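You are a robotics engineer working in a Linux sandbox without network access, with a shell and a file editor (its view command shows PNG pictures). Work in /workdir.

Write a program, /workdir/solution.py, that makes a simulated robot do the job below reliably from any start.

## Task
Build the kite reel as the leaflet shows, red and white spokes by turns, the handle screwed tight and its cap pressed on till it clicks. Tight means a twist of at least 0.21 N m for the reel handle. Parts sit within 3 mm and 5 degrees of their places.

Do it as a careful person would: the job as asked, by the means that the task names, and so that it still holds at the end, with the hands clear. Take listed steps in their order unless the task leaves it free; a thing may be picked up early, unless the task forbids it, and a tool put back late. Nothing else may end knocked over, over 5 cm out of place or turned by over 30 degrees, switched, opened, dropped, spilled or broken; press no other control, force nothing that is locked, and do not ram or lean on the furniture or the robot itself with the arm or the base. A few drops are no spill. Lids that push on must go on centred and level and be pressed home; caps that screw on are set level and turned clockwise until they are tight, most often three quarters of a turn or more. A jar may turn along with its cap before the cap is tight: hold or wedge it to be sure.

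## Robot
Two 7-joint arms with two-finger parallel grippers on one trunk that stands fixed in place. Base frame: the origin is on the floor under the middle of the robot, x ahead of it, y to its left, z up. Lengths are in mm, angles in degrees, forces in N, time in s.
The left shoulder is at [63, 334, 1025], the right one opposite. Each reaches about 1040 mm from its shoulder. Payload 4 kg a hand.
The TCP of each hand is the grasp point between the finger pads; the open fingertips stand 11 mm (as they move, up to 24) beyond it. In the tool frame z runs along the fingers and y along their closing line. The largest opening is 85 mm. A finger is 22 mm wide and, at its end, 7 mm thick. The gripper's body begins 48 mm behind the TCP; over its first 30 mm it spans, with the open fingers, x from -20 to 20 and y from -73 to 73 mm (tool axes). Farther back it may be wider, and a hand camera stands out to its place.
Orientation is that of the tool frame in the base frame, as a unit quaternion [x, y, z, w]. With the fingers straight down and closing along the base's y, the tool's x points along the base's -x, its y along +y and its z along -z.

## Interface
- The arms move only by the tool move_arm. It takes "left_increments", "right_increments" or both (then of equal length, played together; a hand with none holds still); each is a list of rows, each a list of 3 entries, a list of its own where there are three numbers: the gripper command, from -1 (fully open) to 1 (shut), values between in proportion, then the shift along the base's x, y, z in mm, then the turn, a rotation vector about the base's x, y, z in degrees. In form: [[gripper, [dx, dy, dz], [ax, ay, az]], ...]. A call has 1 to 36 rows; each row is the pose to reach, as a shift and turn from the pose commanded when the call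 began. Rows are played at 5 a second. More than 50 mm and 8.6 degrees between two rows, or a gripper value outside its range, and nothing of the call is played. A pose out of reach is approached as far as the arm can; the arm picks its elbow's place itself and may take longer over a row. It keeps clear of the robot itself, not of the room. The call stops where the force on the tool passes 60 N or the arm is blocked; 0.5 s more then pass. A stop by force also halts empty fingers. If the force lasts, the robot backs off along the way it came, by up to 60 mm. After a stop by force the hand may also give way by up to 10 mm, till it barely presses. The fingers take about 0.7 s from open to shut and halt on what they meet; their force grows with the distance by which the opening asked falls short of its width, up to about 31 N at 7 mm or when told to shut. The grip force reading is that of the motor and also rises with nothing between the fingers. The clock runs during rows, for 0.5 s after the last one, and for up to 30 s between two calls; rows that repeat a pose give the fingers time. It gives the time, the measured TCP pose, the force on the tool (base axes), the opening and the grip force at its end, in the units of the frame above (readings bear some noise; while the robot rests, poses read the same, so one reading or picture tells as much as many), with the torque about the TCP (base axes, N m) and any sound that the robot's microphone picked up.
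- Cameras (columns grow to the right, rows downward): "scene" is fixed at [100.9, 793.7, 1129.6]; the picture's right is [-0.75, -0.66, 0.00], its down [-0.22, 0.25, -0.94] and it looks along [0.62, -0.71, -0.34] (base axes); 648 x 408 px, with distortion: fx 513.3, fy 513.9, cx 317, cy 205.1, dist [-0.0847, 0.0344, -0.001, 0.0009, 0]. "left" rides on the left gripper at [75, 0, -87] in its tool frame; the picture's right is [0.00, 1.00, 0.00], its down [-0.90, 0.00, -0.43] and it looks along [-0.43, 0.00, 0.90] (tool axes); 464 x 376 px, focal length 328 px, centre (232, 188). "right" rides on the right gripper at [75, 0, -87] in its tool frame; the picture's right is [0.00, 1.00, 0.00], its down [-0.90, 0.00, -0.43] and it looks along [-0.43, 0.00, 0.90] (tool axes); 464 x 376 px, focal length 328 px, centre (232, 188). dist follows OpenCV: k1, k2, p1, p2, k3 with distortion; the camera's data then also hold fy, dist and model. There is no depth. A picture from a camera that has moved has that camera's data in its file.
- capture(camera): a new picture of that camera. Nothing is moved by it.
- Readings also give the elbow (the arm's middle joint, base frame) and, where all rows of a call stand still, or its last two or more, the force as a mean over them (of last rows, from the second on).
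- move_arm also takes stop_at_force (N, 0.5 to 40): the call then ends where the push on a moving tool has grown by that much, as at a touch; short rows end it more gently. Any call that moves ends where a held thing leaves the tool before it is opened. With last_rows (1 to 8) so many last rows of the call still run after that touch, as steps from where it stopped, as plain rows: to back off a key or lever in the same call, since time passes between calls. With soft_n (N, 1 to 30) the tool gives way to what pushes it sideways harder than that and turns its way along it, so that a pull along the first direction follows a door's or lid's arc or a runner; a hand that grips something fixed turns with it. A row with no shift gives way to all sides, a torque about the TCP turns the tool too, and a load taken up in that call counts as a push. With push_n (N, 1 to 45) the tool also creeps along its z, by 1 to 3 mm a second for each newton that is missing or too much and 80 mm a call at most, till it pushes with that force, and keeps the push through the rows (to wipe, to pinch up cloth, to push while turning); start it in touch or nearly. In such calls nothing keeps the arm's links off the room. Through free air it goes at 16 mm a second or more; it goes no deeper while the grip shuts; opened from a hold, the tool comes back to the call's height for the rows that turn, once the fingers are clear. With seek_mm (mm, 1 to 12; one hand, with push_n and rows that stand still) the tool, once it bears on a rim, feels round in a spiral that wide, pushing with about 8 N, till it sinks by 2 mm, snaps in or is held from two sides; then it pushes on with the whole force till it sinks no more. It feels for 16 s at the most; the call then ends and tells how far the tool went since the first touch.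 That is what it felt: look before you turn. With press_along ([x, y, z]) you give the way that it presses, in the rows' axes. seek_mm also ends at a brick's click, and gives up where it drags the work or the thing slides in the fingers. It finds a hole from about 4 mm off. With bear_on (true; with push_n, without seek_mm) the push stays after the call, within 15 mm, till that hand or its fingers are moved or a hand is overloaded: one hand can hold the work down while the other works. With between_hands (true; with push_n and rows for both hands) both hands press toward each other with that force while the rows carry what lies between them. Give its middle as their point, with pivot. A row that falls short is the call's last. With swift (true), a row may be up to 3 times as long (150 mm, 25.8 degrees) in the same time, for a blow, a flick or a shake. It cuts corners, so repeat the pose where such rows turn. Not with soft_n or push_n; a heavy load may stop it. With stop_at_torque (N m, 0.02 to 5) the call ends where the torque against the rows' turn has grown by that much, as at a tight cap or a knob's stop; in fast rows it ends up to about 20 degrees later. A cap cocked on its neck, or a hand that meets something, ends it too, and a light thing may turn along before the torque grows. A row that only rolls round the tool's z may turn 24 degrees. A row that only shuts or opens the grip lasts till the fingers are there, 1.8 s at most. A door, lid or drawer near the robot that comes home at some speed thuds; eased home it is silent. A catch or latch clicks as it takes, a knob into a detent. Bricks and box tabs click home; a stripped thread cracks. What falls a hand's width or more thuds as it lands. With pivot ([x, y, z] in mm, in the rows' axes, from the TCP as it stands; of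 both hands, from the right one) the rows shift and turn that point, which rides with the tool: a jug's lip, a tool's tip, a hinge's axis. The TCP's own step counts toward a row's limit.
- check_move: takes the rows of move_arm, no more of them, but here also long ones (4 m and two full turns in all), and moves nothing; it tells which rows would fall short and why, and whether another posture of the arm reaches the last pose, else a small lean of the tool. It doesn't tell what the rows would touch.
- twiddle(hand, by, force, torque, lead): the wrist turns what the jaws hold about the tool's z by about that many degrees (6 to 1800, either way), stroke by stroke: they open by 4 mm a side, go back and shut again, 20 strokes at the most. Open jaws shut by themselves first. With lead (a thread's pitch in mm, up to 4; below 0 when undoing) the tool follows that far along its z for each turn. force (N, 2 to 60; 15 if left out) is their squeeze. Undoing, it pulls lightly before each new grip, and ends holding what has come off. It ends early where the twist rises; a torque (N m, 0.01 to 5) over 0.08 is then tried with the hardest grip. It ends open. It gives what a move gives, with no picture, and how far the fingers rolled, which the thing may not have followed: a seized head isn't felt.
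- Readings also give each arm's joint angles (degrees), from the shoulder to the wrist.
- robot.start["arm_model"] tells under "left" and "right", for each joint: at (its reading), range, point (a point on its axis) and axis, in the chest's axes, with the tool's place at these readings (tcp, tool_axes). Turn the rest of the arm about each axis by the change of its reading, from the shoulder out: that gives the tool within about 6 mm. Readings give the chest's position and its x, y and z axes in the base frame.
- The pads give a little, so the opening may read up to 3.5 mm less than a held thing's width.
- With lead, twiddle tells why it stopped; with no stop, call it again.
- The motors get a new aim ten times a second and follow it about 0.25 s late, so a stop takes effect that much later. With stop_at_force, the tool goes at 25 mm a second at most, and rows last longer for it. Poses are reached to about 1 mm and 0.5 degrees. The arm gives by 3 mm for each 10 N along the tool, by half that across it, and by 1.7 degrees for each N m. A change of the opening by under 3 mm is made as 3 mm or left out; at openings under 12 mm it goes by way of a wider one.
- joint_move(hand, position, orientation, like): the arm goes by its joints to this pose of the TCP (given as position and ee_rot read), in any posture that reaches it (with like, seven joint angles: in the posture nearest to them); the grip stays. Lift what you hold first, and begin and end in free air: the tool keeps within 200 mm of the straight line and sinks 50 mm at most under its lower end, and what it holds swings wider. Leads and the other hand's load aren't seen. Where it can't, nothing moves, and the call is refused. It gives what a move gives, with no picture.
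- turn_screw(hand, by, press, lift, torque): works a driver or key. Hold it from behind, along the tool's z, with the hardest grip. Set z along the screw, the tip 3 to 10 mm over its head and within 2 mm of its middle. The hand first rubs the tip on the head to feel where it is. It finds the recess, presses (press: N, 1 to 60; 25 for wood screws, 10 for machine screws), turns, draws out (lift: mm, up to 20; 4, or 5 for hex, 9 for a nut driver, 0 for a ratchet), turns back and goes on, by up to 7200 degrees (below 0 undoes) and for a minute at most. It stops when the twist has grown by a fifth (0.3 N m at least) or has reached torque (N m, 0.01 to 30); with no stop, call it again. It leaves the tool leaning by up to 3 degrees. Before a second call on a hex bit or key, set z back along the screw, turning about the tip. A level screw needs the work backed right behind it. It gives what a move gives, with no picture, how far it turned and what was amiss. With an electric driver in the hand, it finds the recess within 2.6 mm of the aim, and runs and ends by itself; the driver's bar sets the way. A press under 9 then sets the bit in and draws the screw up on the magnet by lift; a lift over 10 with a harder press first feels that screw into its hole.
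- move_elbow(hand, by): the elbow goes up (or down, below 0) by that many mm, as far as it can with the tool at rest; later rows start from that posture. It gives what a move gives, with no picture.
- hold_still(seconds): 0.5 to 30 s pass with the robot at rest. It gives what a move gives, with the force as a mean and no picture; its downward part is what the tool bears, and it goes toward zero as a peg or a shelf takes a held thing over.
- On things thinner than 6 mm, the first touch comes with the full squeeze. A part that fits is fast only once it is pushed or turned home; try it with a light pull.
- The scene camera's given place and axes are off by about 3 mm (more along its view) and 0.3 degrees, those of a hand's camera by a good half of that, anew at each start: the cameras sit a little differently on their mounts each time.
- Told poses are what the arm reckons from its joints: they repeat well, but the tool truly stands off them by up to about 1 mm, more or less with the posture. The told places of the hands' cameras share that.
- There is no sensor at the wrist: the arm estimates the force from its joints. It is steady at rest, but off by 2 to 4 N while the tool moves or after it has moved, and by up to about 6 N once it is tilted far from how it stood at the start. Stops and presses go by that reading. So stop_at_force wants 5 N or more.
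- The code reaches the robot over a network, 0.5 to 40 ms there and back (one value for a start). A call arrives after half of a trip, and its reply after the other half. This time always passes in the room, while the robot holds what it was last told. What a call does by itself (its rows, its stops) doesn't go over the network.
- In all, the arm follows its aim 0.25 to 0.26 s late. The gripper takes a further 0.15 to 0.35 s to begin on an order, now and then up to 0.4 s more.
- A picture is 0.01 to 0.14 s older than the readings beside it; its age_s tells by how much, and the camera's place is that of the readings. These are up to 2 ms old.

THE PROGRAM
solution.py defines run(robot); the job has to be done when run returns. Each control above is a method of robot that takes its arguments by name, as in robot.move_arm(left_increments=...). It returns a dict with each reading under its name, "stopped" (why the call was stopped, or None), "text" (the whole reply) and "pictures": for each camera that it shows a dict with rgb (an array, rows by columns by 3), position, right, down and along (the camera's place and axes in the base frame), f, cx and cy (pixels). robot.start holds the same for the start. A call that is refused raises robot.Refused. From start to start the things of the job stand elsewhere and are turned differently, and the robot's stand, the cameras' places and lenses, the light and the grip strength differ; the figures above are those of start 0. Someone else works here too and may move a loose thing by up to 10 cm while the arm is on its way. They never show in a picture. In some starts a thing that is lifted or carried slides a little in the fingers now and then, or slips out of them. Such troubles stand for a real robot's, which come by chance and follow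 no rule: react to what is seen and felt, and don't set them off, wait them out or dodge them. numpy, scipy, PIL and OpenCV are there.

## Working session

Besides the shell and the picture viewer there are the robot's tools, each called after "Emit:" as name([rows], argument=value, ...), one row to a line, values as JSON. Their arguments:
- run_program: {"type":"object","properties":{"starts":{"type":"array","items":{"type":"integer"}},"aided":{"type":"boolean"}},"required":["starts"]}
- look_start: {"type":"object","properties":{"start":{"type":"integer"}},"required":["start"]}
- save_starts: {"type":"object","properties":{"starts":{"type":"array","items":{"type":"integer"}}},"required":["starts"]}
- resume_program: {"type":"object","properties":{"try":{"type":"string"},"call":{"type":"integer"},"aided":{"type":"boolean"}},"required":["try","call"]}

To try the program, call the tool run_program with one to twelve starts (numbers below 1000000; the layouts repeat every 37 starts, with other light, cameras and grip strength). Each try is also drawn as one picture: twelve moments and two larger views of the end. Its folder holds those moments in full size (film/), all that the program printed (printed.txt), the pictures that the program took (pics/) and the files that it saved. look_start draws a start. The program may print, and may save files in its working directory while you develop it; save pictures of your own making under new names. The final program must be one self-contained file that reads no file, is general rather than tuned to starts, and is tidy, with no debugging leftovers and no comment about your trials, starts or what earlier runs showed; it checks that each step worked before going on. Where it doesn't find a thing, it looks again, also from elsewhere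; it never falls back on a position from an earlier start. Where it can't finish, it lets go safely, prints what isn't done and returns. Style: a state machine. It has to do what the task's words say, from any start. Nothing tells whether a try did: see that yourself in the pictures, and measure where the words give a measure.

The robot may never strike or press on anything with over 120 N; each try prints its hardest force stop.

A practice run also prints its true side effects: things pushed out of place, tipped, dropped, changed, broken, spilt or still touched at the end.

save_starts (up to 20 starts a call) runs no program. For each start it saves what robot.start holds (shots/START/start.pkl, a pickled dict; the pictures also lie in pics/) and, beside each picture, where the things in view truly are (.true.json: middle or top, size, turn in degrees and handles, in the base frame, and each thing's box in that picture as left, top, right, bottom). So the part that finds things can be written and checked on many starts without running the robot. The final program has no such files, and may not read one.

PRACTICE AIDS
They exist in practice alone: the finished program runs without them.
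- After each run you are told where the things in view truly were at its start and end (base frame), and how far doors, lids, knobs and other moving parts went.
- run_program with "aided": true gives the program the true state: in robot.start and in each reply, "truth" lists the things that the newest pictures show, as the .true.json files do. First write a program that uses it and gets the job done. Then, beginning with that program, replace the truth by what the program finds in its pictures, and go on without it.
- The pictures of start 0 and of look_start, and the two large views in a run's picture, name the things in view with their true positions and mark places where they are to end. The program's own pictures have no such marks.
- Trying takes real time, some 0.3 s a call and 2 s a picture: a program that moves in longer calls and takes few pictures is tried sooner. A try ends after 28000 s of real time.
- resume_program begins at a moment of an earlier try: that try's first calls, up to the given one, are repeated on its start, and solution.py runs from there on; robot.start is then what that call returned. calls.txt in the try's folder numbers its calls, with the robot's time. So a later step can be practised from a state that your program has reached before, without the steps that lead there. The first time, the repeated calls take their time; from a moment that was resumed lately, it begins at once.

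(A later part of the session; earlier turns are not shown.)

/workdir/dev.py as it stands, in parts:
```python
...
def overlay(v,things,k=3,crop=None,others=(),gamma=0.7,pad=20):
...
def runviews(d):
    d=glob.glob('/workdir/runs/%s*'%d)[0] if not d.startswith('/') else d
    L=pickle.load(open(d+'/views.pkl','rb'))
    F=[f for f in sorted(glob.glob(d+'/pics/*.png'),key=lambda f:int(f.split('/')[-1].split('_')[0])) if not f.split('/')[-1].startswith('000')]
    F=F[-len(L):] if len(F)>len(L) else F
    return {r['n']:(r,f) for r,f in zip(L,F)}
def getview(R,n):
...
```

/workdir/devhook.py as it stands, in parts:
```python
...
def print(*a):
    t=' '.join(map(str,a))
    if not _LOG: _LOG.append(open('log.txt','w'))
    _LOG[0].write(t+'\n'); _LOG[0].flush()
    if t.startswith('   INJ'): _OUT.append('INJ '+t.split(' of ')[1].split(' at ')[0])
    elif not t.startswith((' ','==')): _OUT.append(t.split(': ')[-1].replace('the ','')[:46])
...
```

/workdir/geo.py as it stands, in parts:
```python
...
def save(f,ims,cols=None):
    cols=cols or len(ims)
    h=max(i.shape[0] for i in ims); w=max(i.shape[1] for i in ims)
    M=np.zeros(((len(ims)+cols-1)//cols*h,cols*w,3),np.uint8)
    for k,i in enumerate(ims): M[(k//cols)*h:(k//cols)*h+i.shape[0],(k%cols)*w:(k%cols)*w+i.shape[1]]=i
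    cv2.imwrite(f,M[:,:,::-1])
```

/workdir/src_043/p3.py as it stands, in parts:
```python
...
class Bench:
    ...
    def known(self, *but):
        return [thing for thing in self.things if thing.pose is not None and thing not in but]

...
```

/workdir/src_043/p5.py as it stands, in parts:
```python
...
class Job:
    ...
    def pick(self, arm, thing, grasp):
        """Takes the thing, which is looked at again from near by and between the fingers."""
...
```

Emit:
run_program(starts=[212,219,236,237,238,239,240,241,242,243,244,245], aided=false)

```text
start 212: the program ran to its end; ended at 709 s after 419 calls; force stops 0; side effects: none; picture: runs/043_start212/film.png
truly, at the start (base frame, mm): reel disc with axle middle [636.0, 114.0, 813.0], turned -89.0 degrees; reel hub middle [574.0, 238.0, 776.0], turned -144.0 degrees; drilled reel disc middle [634.0, -91.0, 757.0], turned -72.0 degrees; ball bearing middle [571.0, 349.0, 748.0], turned -159.0 degrees; brass collar middle [565.0, 405.0, 750.0], turned 173.0 degrees; red spoke middle [645.0, 489.0, 787.0], turned -89.0 degrees; white spoke middle [646.0, 441.0, 787.0], turned -89.0 degrees; red spoke middle [648.0, 297.0, 787.0], turned -89.0 degrees; white spoke middle [646.0, 393.0, 787.0], turned -89.0 degrees; red spoke middle [647.0, 345.0, 787.0], turned -89.0 degrees; white spoke middle [649.0, 249.0, 787.0], turned -89.0 degrees; reel handle middle [605.0, -309.0, 760.0], turned -145.0 degrees; handle cap middle [587.0, -249.0, 752.0], turned -92.0 degrees; reel parts board middle [686.0, 115.0, 745.0], turned -89.0 degrees
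truly, at the end (base frame, mm): reel disc with axle middle [639.0, 115.0, 813.0], turned -93.0 degrees; reel hub middle [639.0, 115.0, 791.0], turned -153.0 degrees; drilled reel disc middle [640.0, 115.0, 837.0], turned -32.0 degrees; ball bearing middle [639.0, 115.0, 851.0], turned -146.0 degrees; brass collar middle [639.0, 115.0, 862.0], turned 161.0 degrees; red spoke middle [584.0, 86.0, 791.0], turned -153.0 degrees; white spoke middle [637.0, 53.0, 791.0], turned -152.0 degrees; red spoke middle [692.0, 82.0, 791.0], turned -77.0 degrees; white spoke middle [587.0, 148.0, 791.0], turned -152.0 degrees; red spoke middle [643.0, 177.0, 791.0], turned 178.0 degrees; white spoke middle [695.0, 143.0, 791.0], turned -93.0 degrees; reel handle middle [639.0, 115.0, 917.0], turned -69.0 degrees; handle cap middle [639.0, 115.0, 966.0], turned -63.0 degrees
kite reel is built; end #419 t=709 real=1889

start 219: the program ran to its end; ended at 722 s after 422 calls; force stops 0; side effects: none; picture: runs/043_start219/film.png
truly, at the start (base frame, mm): reel disc with axle middle [638.0, 120.0, 813.0], turned -90.0 degrees; reel hub middle [531.0, 333.0, 776.0], turned -95.0 degrees; drilled reel disc middle [709.0, -82.0, 757.0], turned 166.0 degrees; ball bearing middle [581.0, 364.0, 748.0], turned -176.0 degrees; brass collar middle [547.0, 432.0, 750.0], turned -168.0 degrees; red spoke middle [653.0, 495.0, 787.0], turned -90.0 degrees; white spoke middle [653.0, 447.0, 787.0], turned -90.0 degrees; red spoke middle [653.0, 303.0, 787.0], turned -90.0 degrees; white spoke middle [653.0, 399.0, 787.0], turned -90.0 degrees; red spoke middle [653.0, 351.0, 787.0], turned -90.0 degrees; white spoke middle [653.0, 255.0, 787.0], turned -90.0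 degrees; reel handle middle [617.0, -244.0, 760.0], turned -144.0 degrees; handle cap middle [534.0, -251.0, 752.0], turned -71.0 degrees
truly, at the end (base frame, mm): reel disc with axle middle [637.0, 124.0, 813.0], turned 121.0 degrees; reel hub middle [638.0, 124.0, 791.0], turned 107.0 degrees; drilled reel disc middle [637.0, 124.0, 837.0], turned 1.0 degrees; ball bearing middle [637.0, 124.0, 851.0], turned 17.0 degrees; brass collar middle [637.0, 124.0, 862.0], turned 15.0 degrees; red spoke middle [667.0, 178.0, 791.0], turned 61.0 degrees; white spoke middle [606.0, 177.0, 791.0], turned 61.0 degrees; red spoke middle [575.0, 123.0, 791.0], turned 151.0 degrees; white spoke middle [699.0, 125.0, 791.0], turned 61.0 degrees; red spoke middle [669.0, 71.0, 791.0], turned 31.0 degrees; white spoke middle [607.0, 70.0, 791.0], turned 121.0 degrees; reel handle middle [637.0, 124.0, 917.0], turned 50.0 degrees; handle cap middle [637.0, 124.0, 966.0], turned -40.0 degrees
kite reel is built; end #422 t=722 real=1743

start 236: the program ran to its end; ended at 962 s after 459 calls; force stops 0; side effects: none; picture: runs/043_start236/film.png
truly, at the start (base frame, mm): reel disc with axle middle [629.0, 117.0, 813.0], turned -90.0 degrees; reel hub middle [746.0, 567.0, 767.0], turned 58.0 degrees; drilled reel disc middle [694.0, -112.0, 757.0], turned 13.0 degrees; ball bearing middle [601.0, 377.0, 748.0], turned -41.0 degrees; brass collar middle [538.0, 345.0, 750.0], turned -59.0 degrees; red spoke middle [646.0, 492.0, 787.0], turned -90.0 degrees; white spoke middle [646.0, 444.0, 787.0], turned -90.0 degrees; red spoke middle [645.0, 300.0, 787.0], turned -90.0 degrees; white spoke middle [645.0, 396.0, 787.0], turned -90.0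 degrees; red spoke middle [645.0, 348.0, 787.0], turned -90.0 degrees; white spoke middle [645.0, 252.0, 787.0], turned -90.0 degrees; reel handle middle [684.0, -263.0, 760.0], turned -100.0 degrees; handle cap middle [621.0, -311.0, 752.0], turned 66.0 degrees; reel parts board middle [679.0, 116.0, 745.0], turned -90.0 degrees
truly, at the end (base frame, mm): reel disc with axle middle [626.0, 116.0, 813.0], turned -90.0 degrees; reel hub middle [626.0, 117.0, 791.0], turned 34.0 degrees; drilled reel disc middle [694.0, -112.0, 757.0], turned 13.0 degrees; ball bearing middle [601.0, 377.0, 748.0], turned -41.0 degrees; brass collar middle [538.0, 345.0, 750.0], turned -59.0 degrees; red spoke middle [573.0, 85.0, 791.0], turned -150.0 degrees; white spoke middle [646.0, 444.0, 787.0], turned -90.0 degrees; red spoke middle [680.0, 86.0, 791.0], turned -60.0 degrees; white spoke middle [645.0, 396.0, 787.0], turned -90.0 degrees; red spoke middle [625.0, 178.0, 791.0], turned 89.0 degrees; white spoke middle [679.0, 148.0, 791.0], turned -90.0 degrees; reel handle middle [702.0, -266.0, 760.0], turned -9.0 degrees; handle cap middle [621.0, -311.0, 752.0], turned 66.0 degrees
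truly, parts that move: meter cupboard door turns from 0 (shut) to 105 (open) degrees: 0 at the start, 0 to 0 on the way, 0 at the end
red spoke slipped out of left hand; red spoke has slid to fingertips; red spoke slipped out of left hand; white spoke was not where it had been seen; white spoke was not found; white spoke was not where it had been seen; white spoke was not found; white spoke 2, white spoke 3, all spokes check; end #459 t=962 real=1890

start 237: the program ran to its end; ended at 729 s after 438 calls; force stops 0; side effects: none; picture: runs/043_start237/film.png
truly, at the start (base frame, mm): reel disc with axle middle [683.0, 228.0, 813.0], turned -95.0 degrees; reel hub middle [696.0, 664.0, 767.0], turned 91.0 degrees; drilled reel disc middle [619.0, 5.0, 757.0], turned -173.0 degrees; ball bearing middle [593.0, 447.0, 748.0], turned 29.0 degrees; brass collar middle [588.0, 493.0, 750.0], turned 130.0 degrees; red spoke middle [662.0, 588.0, 787.0], turned -89.0 degrees; white spoke middle [663.0, 540.0, 787.0], turned -89.0 degrees; red spoke middle [664.0, 396.0, 787.0], turned -89.0 degrees; white spoke middle [663.0, 492.0, 787.0], turned -89.0 degrees; red spoke middle [664.0, 444.0, 787.0], turned -89.0 degrees; white spoke middle [665.0, 348.0, 787.0], turned -89.0 degrees; reel handle middle [751.0, -13.0, 760.0], turned -112.0 degrees; handle cap middle [594.0, -142.0, 752.0], turned -123.0 degrees; reel parts board middle [701.0, 213.0, 745.0], turned -89.0 degrees
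truly, at the end (base frame, mm): reel disc with axle middle [687.0, 234.0, 813.0], turned 112.0 degrees; reel hub middle [687.0, 234.0, 791.0], turned -104.0 degrees; drilled reel disc middle [687.0, 234.0, 837.0], turned 52.0 degrees; ball bearing middle [687.0, 235.0, 851.0], turned -133.0 degrees; brass collar middle [687.0, 234.0, 862.0], turned -44.0 degrees; red spoke middle [664.0, 292.0, 791.0], turned 22.0 degrees; white spoke middle [626.0, 243.0, 791.0], turned 82.0 degrees; red spoke middle [650.0, 186.0, 791.0], turned 68.0 degrees; white spoke middle [725.0, 284.0, 791.0], turned 52.0 degrees; red spoke middle [749.0, 226.0, 791.0], turned 67.0 degrees; white spoke middle [711.0, 177.0, 791.0], turned 157.0 degrees; reel handle middle [687.0, 234.0, 917.0], turned 101.0 degrees; handle cap middle [687.0, 234.0, 966.0], turned -89.0 degrees
ball bearing slipped out of left hand; kite reel is built; end #438 t=729 real=1868

start 238: the program ran to its end; ended at 723 s after 437 calls; force stops 0; side effects: none; picture: runs/043_start238/film.png
truly, at the start (base frame, mm): reel disc with axle middle [638.0, 170.0, 813.0], turned -90.0 degrees; reel hub middle [525.0, 318.0, 776.0], turned 83.0 degrees; drilled reel disc middle [596.0, -84.0, 757.0], turned -13.0 degrees; ball bearing middle [605.0, 424.0, 748.0], turned -79.0 degrees; brass collar middle [589.0, 470.0, 750.0], turned 87.0 degrees; red spoke middle [653.0, 545.0, 787.0], turned -90.0 degrees; white spoke middle [653.0, 497.0, 787.0], turned -90.0 degrees; red spoke middle [653.0, 353.0, 787.0], turned -90.0 degrees; white spoke middle [653.0, 449.0, 787.0], turned -90.0 degrees; red spoke middle [653.0, 401.0, 787.0], turned -90.0 degrees; white spoke middle [653.0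, 305.0, 787.0], turned -90.0 degrees; reel handle middle [658.0, -327.0, 751.0], turned 93.0 degrees; handle cap middle [603.0, -226.0, 752.0], turned -156.0 degrees; reel parts board middle [688.0, 170.0, 745.0], turned -90.0 degrees
truly, at the end (base frame, mm): reel disc with axle middle [637.0, 168.0, 813.0], turned 128.0 degrees; reel hub middle [638.0, 168.0, 791.0], turned -65.0 degrees; drilled reel disc middle [637.0, 169.0, 837.0], turned -112.0 degrees; ball bearing middle [637.0, 168.0, 851.0], turned 111.0 degrees; red spoke middle [661.0, 226.0, 791.0], turned 68.0 degrees; white spoke middle [599.0, 217.0, 791.0], turned 67.0 degrees; red spoke middle [576.0, 160.0, 791.0], turned 69.0 degrees; white spoke middle [699.0, 177.0, 791.0], turned 68.0 degrees; red spoke middle [675.0, 119.0, 791.0], turned 38.0 degrees; white spoke middle [614.0, 111.0, 791.0], turned 113.0 degrees; reel handle middle [637.0, 168.0, 917.0], turned 6.0 degrees; handle cap middle [637.0, 168.0, 966.0], turned -130.0 degrees
kite reel is built; end #437 t=723 real=1713

start 239: the program ran to its end; ended at 776 s after 456 calls; force stops 0; side effects: none; picture: runs/043_start239/film.png
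truly, at the start (base frame, mm): reel disc with axle middle [638.0, 120.0, 813.0], turned -90.0 degrees; reel hub middle [719.0, 411.0, 776.0], turned -154.0 degrees; drilled reel disc middle [633.0, -85.0, 757.0], turned -73.0 degrees; ball bearing middle [543.0, 388.0, 748.0], turned -117.0 degrees; brass collar middle [610.0, 389.0, 750.0], turned -180.0 degrees; red spoke middle [653.0, 495.0, 787.0], turned -90.0 degrees; white spoke middle [653.0, 447.0, 787.0], turned -90.0 degrees; red spoke middle [653.0, 303.0, 787.0], turned -90.0 degrees; white spoke middle [653.0, 399.0, 787.0], turned -90.0 degrees; red spoke middle [653.0, 351.0, 787.0], turned -90.0 degrees; white spoke middle [653.0, 255.0, 787.0], turned -90.0 degrees; reel handle middle [671.0, -250.0, 760.0], turned -1.0 degrees; handle cap middle [608.0, -289.0, 752.0], turned -78.0 degrees; reel parts board middle [688.0, 120.0, 745.0], turned -90.0 degrees
truly, at the end (base frame, mm): reel disc with axle middle [627.0, 119.0, 813.0], turned 121.0 degrees; reel hub middle [628.0, 119.0, 791.0], turned 45.0 degrees; drilled reel disc middle [627.0, 119.0, 837.0], turned -179.0 degrees; ball bearing middle [627.0, 119.0, 851.0], turned 77.0 degrees; brass collar middle [627.0, 120.0, 862.0], turned 16.0 degrees; red spoke middle [657.0, 174.0, 791.0], turned 61.0 degrees; white spoke middle [595.0, 172.0, 791.0], turned 62.0 degrees; red spoke middle [565.0, 118.0, 791.0], turned 152.0 degrees; white spoke middle [689.0, 121.0, 791.0], turned 62.0 degrees; red spoke middle [660.0, 66.0, 791.0], turned 32.0 degrees; white spoke middle [598.0, 65.0, 791.0], turned 122.0 degrees; reel handle middle [627.0, 119.0, 917.0], turned 110.0 degrees; handle cap middle [627.0, 119.0, 966.0], turned -74.0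 degrees
reel has been moved; kite reel is built; end #456 t=776 real=1826

start 240: the program ran to its end; ended at 721 s after 427 calls; force stops 0; side effects: none; picture: runs/043_start240/film.png
truly, at the start (base frame, mm): reel disc with axle middle [638.0, 70.0, 813.0], turned -90.0 degrees; reel hub middle [579.0, 260.0, 776.0], turned -49.0 degrees; drilled reel disc middle [684.0, -124.0, 757.0], turned -87.0 degrees; ball bearing middle [550.0, 346.0, 748.0], turned -62.0 degrees; brass collar middle [617.0, 335.0, 750.0], turned -157.0 degrees; red spoke middle [653.0, 445.0, 787.0], turned -90.0 degrees; white spoke middle [653.0, 397.0, 787.0], turned -90.0 degrees; red spoke middle [653.0, 253.0, 787.0], turned -90.0 degrees; white spoke middle [653.0, 349.0, 787.0], turned -90.0 degrees; red spoke middle [653.0, 301.0, 787.0], turned -90.0 degrees; white spoke middle [653.0, 205.0, 787.0], turned -90.0 degrees; reel handle middle [582.0, -372.0, 758.0], turned -90.0 degrees; handle cap middle [532.0, -260.0, 752.0], turned 82.0 degrees; reel parts board middle [688.0, 70.0, 745.0], turned -90.0 degrees
truly, at the end (base frame, mm): reel disc with axle middle [645.0, 80.0, 813.0], turned 111.0 degrees; drilled reel disc middle [645.0, 80.0, 837.0], turned 111.0 degrees; ball bearing middle [645.0, 80.0, 851.0], turned 110.0 degrees; red spoke middle [684.0, 129.0, 791.0], turned 51.0 degrees; white spoke middle [623.0, 138.0, 791.0], turned 66.0 degrees; red spoke middle [584.0, 90.0, 791.0], turned 126.0 degrees; white spoke middle [706.0, 70.0, 791.0], turned 36.0 degrees; red spoke middle [667.0, 22.0, 791.0], turned 111.0 degrees; white spoke middle [606.0, 32.0, 791.0], turned 112.0 degrees; reel handle middle [645.0,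 80.0, 917.0], turned 86.0 degrees; handle cap middle [645.0, 80.0, 966.0], turned 104.0 degrees
kite reel is built; end #427 t=721 real=1786

start 241: the program ran to its end; ended at 664 s after 345 calls; force stops 0; side effects: none; picture: runs/043_start241/film.png
truly, at the start (base frame, mm): reel disc with axle middle [644.0, 121.0, 813.0], turned -90.0 degrees; reel hub middle [507.0, 61.0, 767.0], turned -167.0 degrees; drilled reel disc middle [737.0, -111.0, 757.0], turned -166.0 degrees; ball bearing middle [574.0, 361.0, 748.0], turned -90.0 degrees; brass collar middle [594.0, 414.0, 750.0], turned -93.0 degrees; red spoke middle [659.0, 496.0, 787.0], turned -90.0 degrees; white spoke middle [659.0, 448.0, 787.0], turned -90.0 degrees; red spoke middle [659.0, 304.0, 787.0], turned -90.0 degrees; white spoke middle [659.0, 400.0, 787.0], turned -90.0 degrees; red spoke middle [659.0, 352.0, 787.0], turned -90.0 degrees; white spoke middle [659.0, 256.0, 787.0], turned -90.0 degrees; reel handle middle [724.0, -292.0, 760.0], turned -145.0 degrees; handle cap middle [608.0, -282.0, 752.0], turned -128.0 degrees
truly, at the end (base frame, mm): reel disc with axle middle [645.0, 121.0, 813.0], turned -90.0 degrees; reel hub middle [645.0, 120.0, 791.0], turned -146.0 degrees; drilled reel disc middle [737.0, -111.0, 757.0], turned -166.0 degrees; ball bearing middle [574.0, 361.0, 748.0], turned -90.0 degrees; brass collar middle [594.0, 414.0, 750.0], turned -93.0 degrees; red spoke middle [146.0, 115.0, 55.0], turned -84.0 degrees; white spoke middle [659.0, 448.0, 787.0], turned -90.0 degrees; red spoke middle [698.0, 89.0, 791.0], turned -60.0 degrees; white spoke middle [659.0, 400.0, 787.0], turned -90.0 degrees; red spoke middle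 [646.0, 182.0, 791.0], turned 180.0 degrees; white spoke middle [659.0, 256.0, 787.0], turned -90.0 degrees; reel handle middle [719.0, -286.0, 760.0], turned 126.0 degrees; handle cap middle [608.0, -282.0, 752.0], turned -128.0 degrees
truly, parts that move: meter cupboard door turns from 0 (shut) to 105 (open) degrees: 0 at the start, 0 to 0 on the way, 0 at the end
red spoke slipped out of left hand; red spoke was not found x3; red spoke 3, white spoke 1, white spoke 2, whi; end #345 t=664 real=1421

start 242: the program ran to its end; ended at 986 s after 512 calls; force stops 0; side effects: none; picture: runs/043_start242/film.png
truly, at the start (base frame, mm): reel disc with axle middle [638.0, 130.0, 813.0], turned -176.0 degrees; reel hub middle [514.0, 150.0, 776.0], turned 147.0 degrees; drilled reel disc middle [748.0, -121.0, 757.0], turned -58.0 degrees; ball bearing middle [558.0, 350.0, 748.0], turned -89.0 degrees; brass collar middle [557.0, 425.0, 750.0], turned -89.0 degrees; red spoke middle [641.0, 487.0, 787.0], turned -89.0 degrees; white spoke middle [642.0, 439.0, 787.0], turned -89.0 degrees; red spoke middle [644.0, 295.0, 787.0], turned -89.0 degrees; white spoke middle [642.0, 391.0, 787.0], turned -89.0 degrees; red spoke middle [643.0, 343.0, 787.0], turned -89.0 degrees; white spoke middle [645.0, 247.0, 787.0], turned -89.0 degrees; reel handle middle [676.0, -314.0, 760.0], turned 81.0 degrees; handle cap middle [584.0, -143.0, 752.0], turned -11.0 degrees; reel parts board middle [682.0, 112.0, 745.0], turned -89.0 degrees
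truly, at the end (base frame, mm): reel disc with axle middle [688.0, 144.0, 813.0], turned -146.0 degrees; reel hub middle [688.0, 145.0, 791.0], turned -178.0 degrees; drilled reel disc middle [688.0, 144.0, 837.0], turned -26.0 degrees; ball bearing middle [689.0, 144.0, 851.0], turned -85.0 degrees; brass collar middle [688.0, 144.0, 862.0], turned -86.0 degrees; red spoke middle [693.0, 82.0, 791.0], turned -85.0 degrees; white spoke middle [744.0, 117.0, 791.0], turned -107.0 degrees; red spoke middle [740.0, 179.0, 791.0], turned -25.0 degrees; white spoke middle [637.0, 109.0, 791.0], turned -131.0 degrees; red spoke middle [633.0, 171.0, 791.0], turned -25.0 degrees; white spoke middle [684.0, 206.0, 791.0], turned -26.0 degrees; handle cap middle [584.0, -143.0, 752.0], turned -11.0 degrees
truly, parts that move: meter cupboard door turns from 0 (shut) to 105 (open) degrees: 0 at the start, 0 to 0 on the way, 0 at the end
drilled disc was not where it had been seen; drilled disc slipped out of left hand; reel has been moved; handle does not sit in its place; no way to take handle; handle was not found x2; handle set on, handle run down, handle tight, ; end #512 t=986 real=1995

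start 243: the program ran to its end; ended at 697 s after 413 calls; force stops 0; side effects: none; picture: runs/043_start243/film.png
truly, at the start (base frame, mm): reel disc with axle middle [643.0, 163.0, 813.0], turned -91.0 degrees; reel hub middle [732.0, 489.0, 776.0], turned 110.0 degrees; drilled reel disc middle [635.0, -42.0, 757.0], turned -74.0 degrees; ball bearing middle [566.0, 413.0, 748.0], turned -41.0 degrees; brass collar middle [554.0, 467.0, 750.0], turned 76.0 degrees; red spoke middle [662.0, 537.0, 787.0], turned -91.0 degrees; white spoke middle [661.0, 489.0, 787.0], turned -91.0 degrees; red spoke middle [660.0, 345.0, 787.0], turned -91.0 degrees; white spoke middle [661.0, 441.0, 787.0], turned -91.0 degrees; red spoke middle [660.0, 393.0, 787.0], turned -91.0 degrees; white spoke middle [659.0, 297.0, 787.0], turned -91.0 degrees; reel handle middle [598.0, -253.0, 760.0], turned -170.0 degrees; handle cap middle [543.0, -193.0, 752.0], turned -96.0 degrees
truly, at the end (base frame, mm): reel disc with axle middle [646.0, 175.0, 813.0], turned 121.0 degrees; reel hub middle [645.0, 174.0, 791.0], turned -72.0 degrees; drilled reel disc middle [646.0, 174.0, 837.0], turned -178.0 degrees; ball bearing middle [646.0, 174.0, 851.0], turned -173.0 degrees; brass collar middle [646.0, 174.0, 862.0], turned -76.0 degrees; red spoke middle [613.0, 228.0, 791.0], turned 33.0 degrees; white spoke middle [584.0, 173.0, 791.0], turned 91.0 degrees; red spoke middle [616.0, 120.0, 791.0], turned 61.0 degrees; white spoke middle [675.0, 229.0, 791.0], turned 62.0 degrees; red spoke middle [708.0, 177.0, 791.0], turned 61.0 degrees; white spoke middle [678.0, 122.0, 791.0], turned 77.0 degrees; reel handle middle [646.0, 175.0, 917.0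], turned 134.0 degrees; handle cap middle [646.0, 175.0, 966.0], turned -62.0 degrees
truly, parts that move: meter cupboard door turns from 0 (shut) to 105 (open) degrees: 0 at the start, 0 to 0 on the way, 0 at the end
brass collar is not between fingers; kite reel is built; end #413 t=697 real=1750

start 244: the program ran to its end; ended at 774 s after 450 calls; force stops 0; side effects: none; picture: runs/043_start244/film.png
truly, at the start (base frame, mm): reel disc with axle middle [707.0, 136.0, 813.0], turned 87.0 degrees; reel hub middle [579.0, 65.0, 776.0], turned 50.0 degrees; drilled reel disc middle [624.0, -78.0, 757.0], turned -20.0 degrees; ball bearing middle [549.0, 350.0, 748.0], turned -136.0 degrees; brass collar middle [528.0, 397.0, 750.0], turned -100.0 degrees; red spoke middle [653.0, 495.0, 787.0], turned -90.0 degrees; white spoke middle [653.0, 447.0, 787.0], turned -90.0 degrees; red spoke middle [653.0, 303.0, 787.0], turned -90.0 degrees; white spoke middle [653.0, 399.0, 787.0], turned -90.0 degrees; red spoke middle [653.0, 351.0, 787.0], turned -90.0 degrees; white spoke middle [653.0, 255.0, 787.0], turned -90.0 degrees; reel handle middle [657.0, -249.0, 760.0], turned 86.0 degrees; handle cap middle [538.0, -269.0, 752.0], turned 87.0 degrees; reel parts board middle [688.0, 120.0, 745.0], turned -90.0 degrees
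truly, at the end (base frame, mm): reel disc with axle middle [651.0, 141.0, 813.0], turned -69.0 degrees; reel hub middle [650.0, 141.0, 791.0], turned -86.0 degrees; drilled reel disc middle [651.0, 141.0, 837.0], turned -129.0 degrees; ball bearing middle [651.0, 141.0, 851.0], turned 80.0 degrees; brass collar middle [651.0, 141.0, 862.0], turned 69.0 degrees; red spoke middle [629.0, 198.0, 791.0], turned 21.0 degrees; white spoke middle [590.0, 150.0, 791.0], turned 81.0 degrees; red spoke middle [612.0, 93.0, 791.0], turned 140.0 degrees; white spoke middle [690.0, 189.0, 791.0], turned 51.0 degrees; red spoke middle [712.0, 131.0, 791.0], turned 50.0 degrees; white spoke middle [673.0, 83.0, 791.0], turned 81.0 degrees; reel handle middle [651.0, 141.0, 917.0], turned 175.0 degrees; handle cap middle [651.0, 141.0, 966.0], turned 77.0 degrees
kite reel is built; end #450 t=774 real=1986

start 245: the program ran to its end; ended at 764 s after 457 calls; force stops 0; side effects: none; picture: runs/043_start245/film.png
truly, at the start (base frame, mm): reel disc with axle middle [651.0, 222.0, 813.0], turned -14.0 degrees; reel hub middle [611.0, 541.0, 776.0], turned 34.0 degrees; drilled reel disc middle [673.0, 3.0, 757.0], turned 90.0 degrees; ball bearing middle [532.0, 463.0, 748.0], turned -130.0 degrees; brass collar middle [568.0, 535.0, 750.0], turned -90.0 degrees; red spoke middle [653.0, 595.0, 787.0], turned -90.0 degrees; white spoke middle [653.0, 547.0, 787.0], turned -90.0 degrees; red spoke middle [653.0, 403.0, 787.0], turned -90.0 degrees; white spoke middle [653.0, 499.0, 787.0], turned -90.0 degrees; red spoke middle [653.0, 451.0, 787.0], turned -90.0 degrees; white spoke middle [653.0, 355.0, 787.0], turned -90.0 degrees; reel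 handle middle [631.0, -226.0, 750.0], turned -88.0 degrees; handle cap middle [553.0, -158.0, 752.0], turned -157.0 degrees
truly, at the end (base frame, mm): reel disc with axle middle [651.0, 222.0, 813.0], turned -146.0 degrees; reel hub middle [651.0, 222.0, 791.0], turned -98.0 degrees; drilled reel disc middle [652.0, 222.0, 837.0], turned -26.0 degrees; ball bearing middle [651.0, 222.0, 851.0], turned 67.0 degrees; brass collar middle [651.0, 222.0, 862.0], turned 123.0 degrees; red spoke middle [647.0, 283.0, 791.0], turned 94.0 degrees; white spoke middle [596.0, 249.0, 791.0], turned 94.0 degrees; red spoke middle [600.0, 187.0, 791.0], turned 79.0 degrees; white spoke middle [703.0, 256.0, 791.0], turned 79.0 degrees; red spoke middle [707.0, 194.0, 791.0], turned 64.0 degrees; white spoke middle [655.0, 160.0, 791.0], turned 139.0 degrees; reel handle middle [651.0, 222.0, 917.0], turned 82.0 degrees; handle cap middle [651.0, 222.0, 966.0], turned -123.0 degrees
brass collar slipped out of left hand x2; kite reel is built; end #457 t=764 real=1857
```

```bash
cd /workdir; sed -n '/== red spoke 1/,$p' runs/043_start236/log.txt | cut -c1-150 | head -120
```

```text
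== red spoke 1 #69 t=137 real=327
   #76 pick left red spoke at [643.6 299.4 821. ] tilt 0 J7 8 gap 17.1 hold [ 0.6  0.  77.7] [644.1 299.  785.5]
   #79 measure_hold judge 0.44 -> 0.44 turn 0.0 hold [ 0.6  0.  77.7] [679.9  86.1 813.2]
   #79 follow_reel True 0.76 [626.6 117.7 744.5] -30.9 [626.6 117.7 813. ]
   #87 insert depth -1.4 F [1.6 0.6 1.8]
   #90 follow_reel True 0.70 [625.6 117.7 744. ] -30.9 [625.6 117.7 812.5]
   #90 seat_miss red spoke 0.54 -0.2
== red spoke 2 #90 t=166 real=398
   #98 pick left red spoke at [643.9 348.2 820.7] tilt 0 J7 -70 gap 17.1 hold [-0.8  0.  77.8] [643.6 347.8 785.2]
      #100 stopped in row 9 (left hand): the held thing left the tool; the commanded pose is now the measured one
red spoke 2: the red spoke slipped out of the left hand
== red spoke 2 #101 t=182 real=428
   #106 spot red spoke [719.7 298.  752.9]
   #111 study red spoke [719.5 298.5 752.9]
   #118 pick left red spoke at [741.1 297.9 769. ] tilt 0 J7 -24 gap 17.1 hold [-64.    0.   16.1] [719.3 296.6 752.9]
   #123 measure_hold judge 0.69 -> 0.69 turn 0.0 hold [-64.    0.   16.1] [719.7 306.1 768.4]
   #127 put_down [708.7 286.4 769.2] [741.  342.8 752.9]
   #134 study red spoke [719.5 306.6 752.9]
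   #142 pick left red spoke at [729.3 323.  767.7] tilt 0 J7 -72 gap 17.5 hold [-63.   -0.   14.6] [719.1 305.1 752.9]
red spoke 2: the red spoke has slid to the fingertips
      #144 stopped in row 1 (left hand): the held thing left the tool; the commanded pose is now the measured one
red spoke 2: the red spoke slipped out of the left hand
== red spoke 2 #145 t=245 real=537
   #151 spot red spoke [670.6  39.1 762.4]
   #156 spot red spoke lost
   #156 study red spoke lost
   #177 spot red spoke [717.4 303.6 752.9]
   #182 study red spoke [719.1 304.2 752.9]
   #190 pick left red spoke at [719.8 334.3 772.2] tilt 28 J7 93 gap 17.5 hold [57.1  0.  51.9] [719.9 301.8 752.9]
   #194 measure_hold judge 0.35 -> 0.73 turn 0.8 hold [54.3  1.1 54. ] [707.1 405.4 803.4]
   #198 put_down [708.  380.2 817.9] [708.2 402.2 744. ]
   #206 pick left red spoke at [707.8 401.2 820.7] tilt 0 J7 -2 gap 17.1 hold [ 0.3  0.  77.7] [707.7 401.2 785.2]
   #209 measure_hold judge 0.39 -> 0.39 turn 0.0 hold [ 0.3  0.  77.7] [626.9 179.4 813.4]
   #209 follow_reel True 0.51 [625.3 117.5 743.6] -30.3 [625.3 117.5 812.1]
   #214 insert depth -0.7 F [-1.   1.1  4.2]
   #217 follow_reel True 0.66 [624.6 117.9 743.8] -30.3 [624.6 117.9 812.3]
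   #217 seat_miss red spoke 0.69 -1.3
== red spoke 3 #217 t=367 real=776
   #226 pick left red spoke at [644.9 491.9 821.1] tilt 0 J7 -34 gap 17.1 hold [-1.2  0.  78.1] [644.1 491.2 785.2]
   #232 measure_hold judge 0.26 -> 0.26 turn 0.0 hold [-1.2 -0.  78.1] [570.6  87.4 812.5]
   #232 follow_reel True 0.57 [625.5 117.5 744.1] -30.2 [625.5 117.5 812.6]
   #240 insert depth -1.4 F [-2.   2.5  2.1]
   #243 follow_reel True 0.70 [624.8 117.2 743.9] -29.8 [624.8 117.2 812.4]
   #243 seat_miss red spoke 0.76 -1.2
== white spoke 1 #243 t=404 real=853
   #246 follow white spoke 0.49 [644.  251.7 786.2]
   #249 follow white spoke 0.42 [643.7 251.5 785.8]
   #250 pick left white spoke at [643.3 251.6 820.7] tilt 0 J7 -4 gap 17.1 hold [ 0.5  0.  77.2] [643.6 251.4 785.8]
   #253 measure_hold judge 0.27 -> 0.27 turn 0.0 hold [ 0.5  0.  77.2] [678.9 148.7 813.5]
   #253 follow_reel True 0.62 [624.7 117.  744.1] -30.6 [624.7 117.  812.6]
   #257 insert depth -0.8 F [0.  2.7 3.3]
   #260 follow_reel True 0.66 [624.4 117.1 743.9] -29.8 [624.4 117.1 812.4]
   #260 seat_miss white spoke 0.65 -0.3
== white spoke 2 #260 t=429 real=902
   #264 follow white spoke 0.30 [642.9 395.5 786.2]
   #264 spot white spoke lost
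white spoke 2: the white spoke was not where it had been seen
== white spoke 2 #266 t=440 real=919
   #271 spot white spoke [644.9 380.2 788.9]
   #276 spot white spoke lost
   #276 study white spoke lost
   #296 spot white spoke lost
   #314 spot white spoke [604.9 379.7 776.1]
   #319 spot white spoke lost
   #319 study white spoke lost
   #339 spot white spoke lost
   #342 follow_reel True 0.69 [624.7 116.9 743.7] -29.9 [624.7 116.9 812.2]
   #342 seat_miss white spoke 0.03 inf
   #344 follow_reel True 0.77 [623.8 117.3 743.8] -30.0 [623.8 117.3 812.3]
   #344 seat_miss white spoke 0.07 inf
white spoke 2: the white spoke was not found
== white spoke 2 #344 t=663 real=1348
   #346 follow_reel True 0.70 [624.2 117.1 743.6] -29.9 [624.2 117.1 812.1]
   #346 seat_miss white spoke 0.02 inf
   #348 follow_reel True 0.77 [624.1 117.6 743.8] -29.9 [624.1 117.6 812.3]
   #348 seat_miss white spoke 0.08 inf
   #353 spot white spoke lost
   #374 spot white spoke [643.2 395.6 786.2]
   #377 follow white spoke 0.29 [643.2 395.6 786.2]
   #377 spot white spoke [617.6 394.8 788.6]
white spoke 2: the white spoke was not where it had been seen
== white spoke 2 #379 t=732 real=1458
   #384 spot white spoke lost
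   #384 study white spoke lost
   #389 spot white spoke lost
   #409 spot white spoke lost
   #427 spot white spoke [603.2 383.7 783.3]
   #432 spot white spoke lost
   #432 study white spoke lost
   #452 spot white spoke lost
   #455 follow_reel True 0.68 [624.5 117.1 743.8] -29.9 [624.5 117.1 812.3]
   #455 seat_miss white spoke 0.03 inf
   #457 follow_reel True 0.77 [623.8 117.5 743.9] -29.9 [623.8 117.5 812.4]
   #457 seat_miss white spoke 0.06 inf
white spoke 2: the white spoke was not found
not done: white spoke 2, white spoke 3, all spokes checked, drilled disc, ball bearing, brass collar, handle set on, handle run down, handle tight, ca
end #459 t=962 real=1890
```

```bash
cd /workdir && sed -n '/== red spoke 2/,$p' runs/043_start241/log.txt | cut -c1-150 | head -30; echo; sed -n '/== drilled disc/,$p' runs/043_start242/log.txt | cut -c1-150 | head -90
```

```text
== red spoke 2 #83 t=154 real=379
   #91 pick left red spoke at [659.3 351.9 821.1] tilt 0 J7 -62 gap 17.1 hold [-0.8 -0.  77.8] [658.8 351.2 785.5]
   #95 measure_hold judge 0.41 -> 0.41 turn 0.0 hold [-0.8  0.  77.8] [644.7 182.7 813. ]
   #95 follow_reel True 0.90 [644.8 120.6 744.1] -30.5 [644.8 120.6 812.6]
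   #103 insert depth -1.2 F [-1.  -2.3  1.8]
   #106 follow_reel True 0.84 [645.1 120.7 744.2] -30.1 [645.1 120.7 812.7]
   #106 seat_miss red spoke 0.81 -0.8
== red spoke 3 #106 t=185 real=452
   #115 pick left red spoke at [659.5 495.4 820.6] tilt 0 J7 -46 gap 17.1 hold [-0.3  0.  77.3] [659.4 495.1 785.6]
      #119 stopped in row 10 (left hand): the held thing left the tool; the commanded pose is now the measured one
red spoke 3: the red spoke slipped out of the left hand
== red spoke 3 #120 t=208 real=502
      #121 ['heard: thud, thud']
   #125 spot red spoke lost
   #146 spot red spoke lost
   #164 spot red spoke lost
   #183 spot red spoke [694.   76.2 803.4]
   #189 spot red spoke lost
   #189 study red spoke lost
   #191 follow_reel True 0.87 [645.2 120.6 744.3] -30.2 [645.2 120.6 812.8]
   #191 seat_miss red spoke 0.01 inf
   #193 follow_reel True 0.89 [645.5 120.9 744.3] -30.3 [645.5 120.9 812.8]
   #193 seat_miss red spoke 0.02 inf
red spoke 3: the red spoke was not found
== red spoke 3 #193 t=359 real=808
   #195 follow_reel True 0.87 [645.2 120.8 744.2] -30.2 [645.2 120.8 812.7]
   #195 seat_miss red spoke 0.01 inf
   #197 follow_reel True 0.88 [645.5 121.1 744.2] -30.3 [645.5 121.1 812.7]
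   #197 seat_miss red spoke 0.02 inf
   #202 spot red spoke lost

== drilled disc #198 t=316 real=694
   #201 follow drilled disc 0.02 [ 749.4 -121.3  756.8]
   #201 spot drilled disc [ 743.9 -172.9  756.8]
drilled disc: the drilled disc was not where it had been seen
== drilled disc #202 t=324 real=708
== all spokes checked #202 t=324 real=708
   #204 follow_reel True 0.87 [637.9 127.8 744. ] 3.3 [637.9 127.8 812.5]
   #204 seat_miss red spoke 0.70 -0.1
   #204 seat_miss white spoke 0.81 0.4
   #204 seat_miss red spoke 0.79 -0.5
   #204 seat_miss white spoke 0.60 -0.6
   #204 seat_miss red spoke 0.78 -0.8
   #204 seat_miss white spoke 0.79 0.2
== drilled disc #204 t=329 real=716
   #210 pick left drilled disc at [ 738.4 -167.6  782.1] tilt 25 J7 -3 gap 44.2 hold [-9.1  0.  37.2] [ 743.9 -172.8  757.3]
      #212 stopped in row 7 (left hand): the held thing left the tool; the commanded pose is now the measured one
drilled disc: the drilled disc slipped out of the left hand
== drilled disc #214 t=345 real=749
   #222 spot drilled disc [ 728.3 -160.9  756.8]
== all spokes checked #222 t=364 real=776
   #227 follow_reel True 0.86 [638. 128. 744.] 3.3 [638.  128.  812.5]
   #227 seat_miss red spoke 0.73 -0.3
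   #227 seat_miss white spoke 0.83 0.6
   #227 seat_miss red spoke 0.80 -0.6
   #227 seat_miss white spoke 0.44 -0.9
   #227 seat_miss red spoke 0.76 -1.1
   #227 seat_miss white spoke 0.67 0.3
== drilled disc #227 t=378 real=794
   #234 pick left drilled disc at [ 721.3 -155.   781.9] tilt 25 J7 -10 gap 43.5 hold [-9.1 -0.  37.2] [ 726.6 -160.   757.1]
   #238 measure_hold judge 0.69 -> 0.69 turn 0.0 hold [-9.1  0.  37.2] [637.1 127.5 905.3]
   #242 insert depth -0.0 F [0.7 0.7 3.3]
   #245 follow_reel True 0.95 [638.3 127.4 744.2] 3.1 [638.3 127.4 812.7]
   #245 seat_miss drilled disc 0.95 0.0
== ball bearing #245 t=409 real=857
   #252 pick left ball bearing at [557.3 351.2 769.3] tilt 0 J7 -31 gap 28.8 hold [-0.1  0.  25. ] [557.1 351.1 748.8]
   #256 measure_hold judge 0.77 -> 0.77 turn 0.0 hold [-0.1  0.  25. ] [638.2 127.1 896.7]
   #256 follow_reel True 0.85 [638.1 127.7 744.4] 3.1 [638.1 127.7 812.9]
   #264 insert depth 1.2 F [-3.2  1.9  3.1]
   #267 follow_reel True 0.94 [638.2 127.1 744.4] 3.1 [638.2 127.1 812.9]
   #267 seat_miss ball bearing 0.85 1.0
== brass collar #267 t=440 real=940
   #273 pick left brass collar at [555.4 425.4 770.2] tilt 0 J7 -35 gap 21.8 hold [ 0.6 -0.  25.8] [556.1 425.5 750.4]
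   #277 measure_hold judge 0.38 -> 0.38 turn 0.0 hold [ 0.6 -0.  25.8] [637.8 126.6 899.1]
   #277 follow_reel True 0.91 [638.5 127.2 744.4] 3.1 [638.5 127.2 812.9]
   #285 insert depth -0.0 F [-0.5 -0.9  5.1]
   #288 follow_reel True 0.92 [638.3 127.1 744.3] 3.2 [638.3 127.1 812.8]
   #288 seat_miss brass collar 0.62 1.3
== handle set on #288 t=471 real=1013
   #295 study handle [ 679.1 -311.7  759.9]
   #297 travel right [-35.6  47.8 -39.  101.1  36.5  17.9   5.8] want [-11.9  42.6   0.  100.5 -51.4  21.8  83.6]
   #302 pick right handle at [ 657.9 -301.1  770.9] tilt 28 J7 4 gap 30.7 hold [59.7  0.  43.6] [ 679.2 -311.3  760. ]
   #307 measure_hold judge 0.45 -> 0.62 turn 0.1 hold [58.4 -0.1 44.2] [558.4 -13.1 810.7]
   #311 put_down [546.5  -6.2 816.3] [557.4 -11.8 744. ]
   #311 study handle [556.9 -11.3 793.5]
   #322 pick left handle at [555.1 -11.2 823.3] tilt 0 J7 -31 gap 31.4 hold [-0.5  0.  79. ] [554.9 -10.9 793.8]
   #325 measure_hold judge 0.05 -> 0.19 turn 3.8 hold [ 8.7 -0.1 73.1] [643.9 124.2 948.1]
   #325 follow_reel False 0.04 [638.3 127.1 744.3] 3.2 [638.3 127.1 812.8]
   #325 follow_reel True 0.68 [687.7 144.2 744.2] -26.0 [687.7 144.2 812.7]
handle set on: the reel has been moved
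== handle set on #325 t=539 real=1147
   #330 measure_hold judge 0.07 -> 0.15 turn 1.3 hold [11.7 -0.7 67.9] [687.1 148.3 948.1]
   #330 follow_reel True 0.70 [687.7 144.  744.3] -26.0 [687.7 144.  812.8]
   #333 insert depth 0.6 F [0.8 1.3 5.3]
   #337 follow_reel True 0.74 [688.  144.3 744.2] -26.0 [688.  144.3 812.7]
   #337 seat_miss handle 0.05 inf
   #339 follow_reel True 0.68 [688.1 144.4 744.3] -26.0 [688.1 144.4 812.8]
   #339 seat_miss handle 0.06 inf
handle set on: the handle does not sit in its place
== handle set on #339 t=560 real=1195
   #341 follow_reel True 0.71 [688.  144.3 744.2] -26.0 [688.  144.3 812.7]
   #341 seat_miss handle 0.04 inf
   #343 follow_reel True 0.70 [688.  144.5 744.2] -26.0 [688.  144.5 812.7]
   #343 seat_miss handle 0.06 inf
   #348 spot handle lost
   #369 spot handle [725.3 138.6 793.5]
   #369 study handle [725.3 138.6 793.5]
handle set on: no way to take the handle
== handle set on #369 t=614 real=1339
      #374 ['heard: thud']
   #375 spot handle lost
   #396 spot handle lost
   #414 spot handle lost
   #433 spot handle lost
   #436 follow_reel True 0.87 [688.2 144.2 744.1] -25.9 [688.2 144.2 812.6]
   #436 seat_miss handle 0.02 inf
   #438 follow_reel True 0.90 [688.1 144.2 744.2] -26.0 [688.1 144.2 812.7]
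   #438 seat_miss handle 0.03 inf
handle set on: the handle was not found
== handle set on #438 t=814 real=1692
   #440 follow_reel True 0.91 [688.2 144.1 744. ] -25.9 [688.2 144.1 812.5]
```

```bash
cd /workdir && cat > t28.py <<'E'
from dev import *
run=sys.argv[1]; ns=[int(a) for a in sys.argv[2:]]
R=runviews(run); ims=[]
for n in ns:
    n=min(R,key=lambda k:abs(k-n))
    v,b=getview(R,n)
    im=overlay(v,[t for t in b.known()],k=1,gamma=0.8); im=cv2.resize(im,None,fx=1.3,fy=1.3)
    cv2.putText(im,str(n),(10,30),0,1,(255,255,0),2); ims.append(im)
save('v/a.png',ims,3)
E
python3 t28.py 043_start242 307 318 321 325 330 337; sed -n '320,326p' runs/043_start242/calls.txt | cut -c1-400
```

```text
320 532.3 s move_arm
321 532.3 s capture
322 533.9 s move_arm
323 536.6 s move_arm
324 539.0 s move_arm
325 539.0 s capture
326 539.8 s check_move
```

View /workdir/v/a.png

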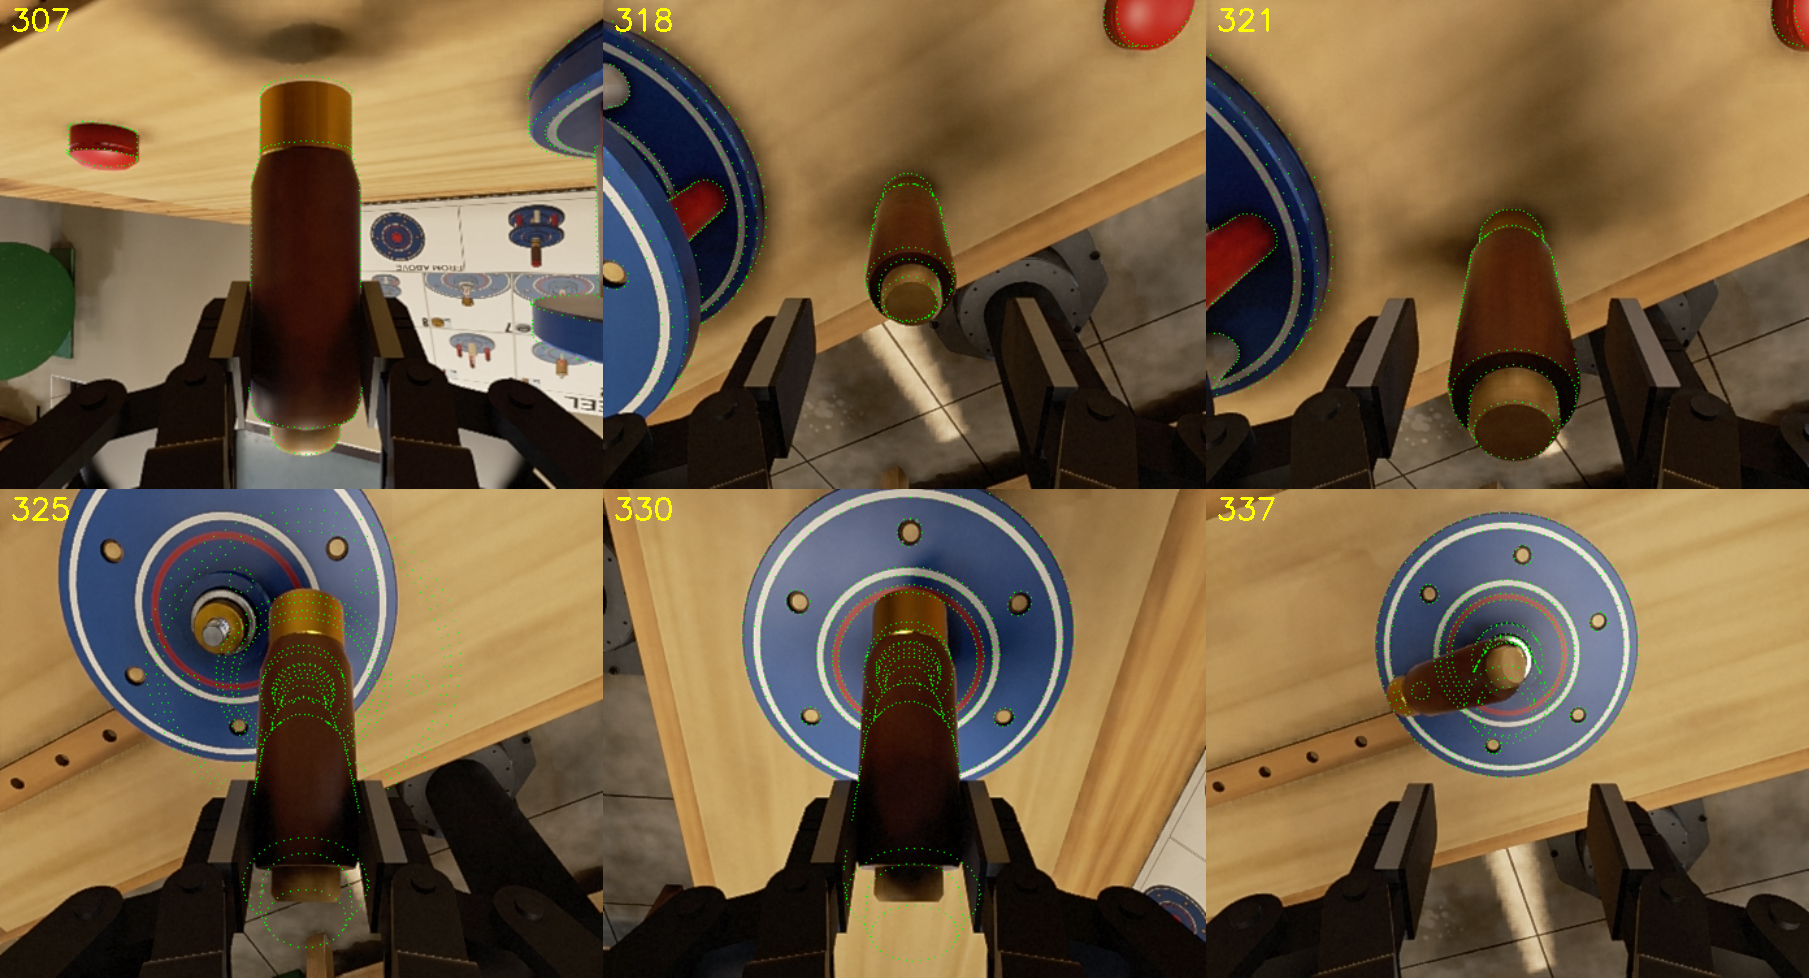

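```bash
cd /workdir && cat > t29.py <<'E'
import glob,re,numpy as np
num=lambda s:np.array(list(map(float,s.split())))
tot=0; runs=0; per={}
for f in sorted(glob.glob('runs/03[69]_*/log.txt')+glob.glob('runs/04[23]_*/log.txt')+glob.glob('runs/03[345]_*/log.txt')):
    L=open(f).read().split('\n')
    if any('INJECT' in l for l in L): continue
    runs+=1; ev=[]; pick=None
    for l in L:
        m=re.search(r'#(\d+) pick (\w+) (.*) at \[(.*?)\] tilt (\d+).*hold \[(.*?)\]',l)
        if m: pick=(int(m[1]),m[3],num(m[6]),int(m[5])); tot+=1; per[m[3]]=per.get(m[3],0)+1; continue
        m=re.search(r'#(\d+) measure_hold judge (\S+) -> (\S+) turn (\S+) hold \[(.*?)\]',l)
        if m and pick:
            d=num(m[5])-pick[2]
            if (np.linalg.norm(d)>4.5 or float(m[4])>3) : ev.append('%s slid %s t%s j%s'%(pick[1].split()[-1],d.round(),m[4],m[3])); pick=(pick[0],pick[1],num(m[5]),pick[3])
        m=re.search(r'#(\d+) stopped in row (\d+).*left the tool',l)
        if m and pick: ev.append('%s SLIP call+%d row %s'%(pick[1].split()[-1],int(m[1])-pick[0],m[2])); pick=None
        if 'slid to the' in l: ev.append('TENON')
    if ev: print(f[5:-8],'; '.join(ev))
print(runs,tot,per)
E
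python3 t29.py | cut -c1-260
```

```text
036_start205 collar slid [-0. -0.  4.] t4.3 j0.47
036_start207 hub SLIP call+1 row 4
036_start208 handle slid [-4.  0.  8.] t3.9 j0.72
039_start222 handle SLIP call+1 row 6; cap SLIP call+1 row 12
039_start224 spoke SLIP call+1 row 15
039_start226 collar SLIP call+1 row 9; handle SLIP call+2 row 5
039_start227 hub slid [ 2.  0. -6.] t0.5 j0.70
039_start229 cap SLIP call+1 row 10
039_start232 spoke slid [ 7. -3.  0.] t4.4 j0.31
042_start213 collar slid [0. 1. 0.] t3.6 j0.49
042_start214 spoke SLIP call+3 row 9; collar slid [-2. -1.  1.] t4.8 j0.34; cap SLIP call+4 row 8
042_start218 collar slid [ 1.  0. -0.] t3.4 j0.40
042_start221 TENON; spoke slid [ 2.  0. 34.] t3.3 j0.18; spoke SLIP call+2 row 5
042_start235 spoke SLIP call+2 row 8; spoke SLIP call+3 row 9
043_start212 handle slid [-3.  0.  9.] t4.3 j0.73
043_start236 spoke SLIP call+2 row 9; TENON; spoke SLIP call+2 row 1
043_start237 bearing SLIP call+2 row 6; handle slid [-3. -0. 17.] t0.5 j0.65
043_start241 spoke SLIP call+4 row 10
043_start242 disc SLIP call+2 row 7; handle slid [ 9. -0. -6.] t3.8 j0.19; handle slid [ 3. -1. -5.] t1.3 j0.15
043_start245 collar SLIP call+1 row 8; collar SLIP call+1 row 5
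50 674 {'red spoke': 148, 'white spoke': 145, 'drilled disc': 45, 'ball bearing': 44, 'brass collar': 46, 'handle': 110, 'cap': 63, 'hub': 52, 'disc with axle': 21}
```

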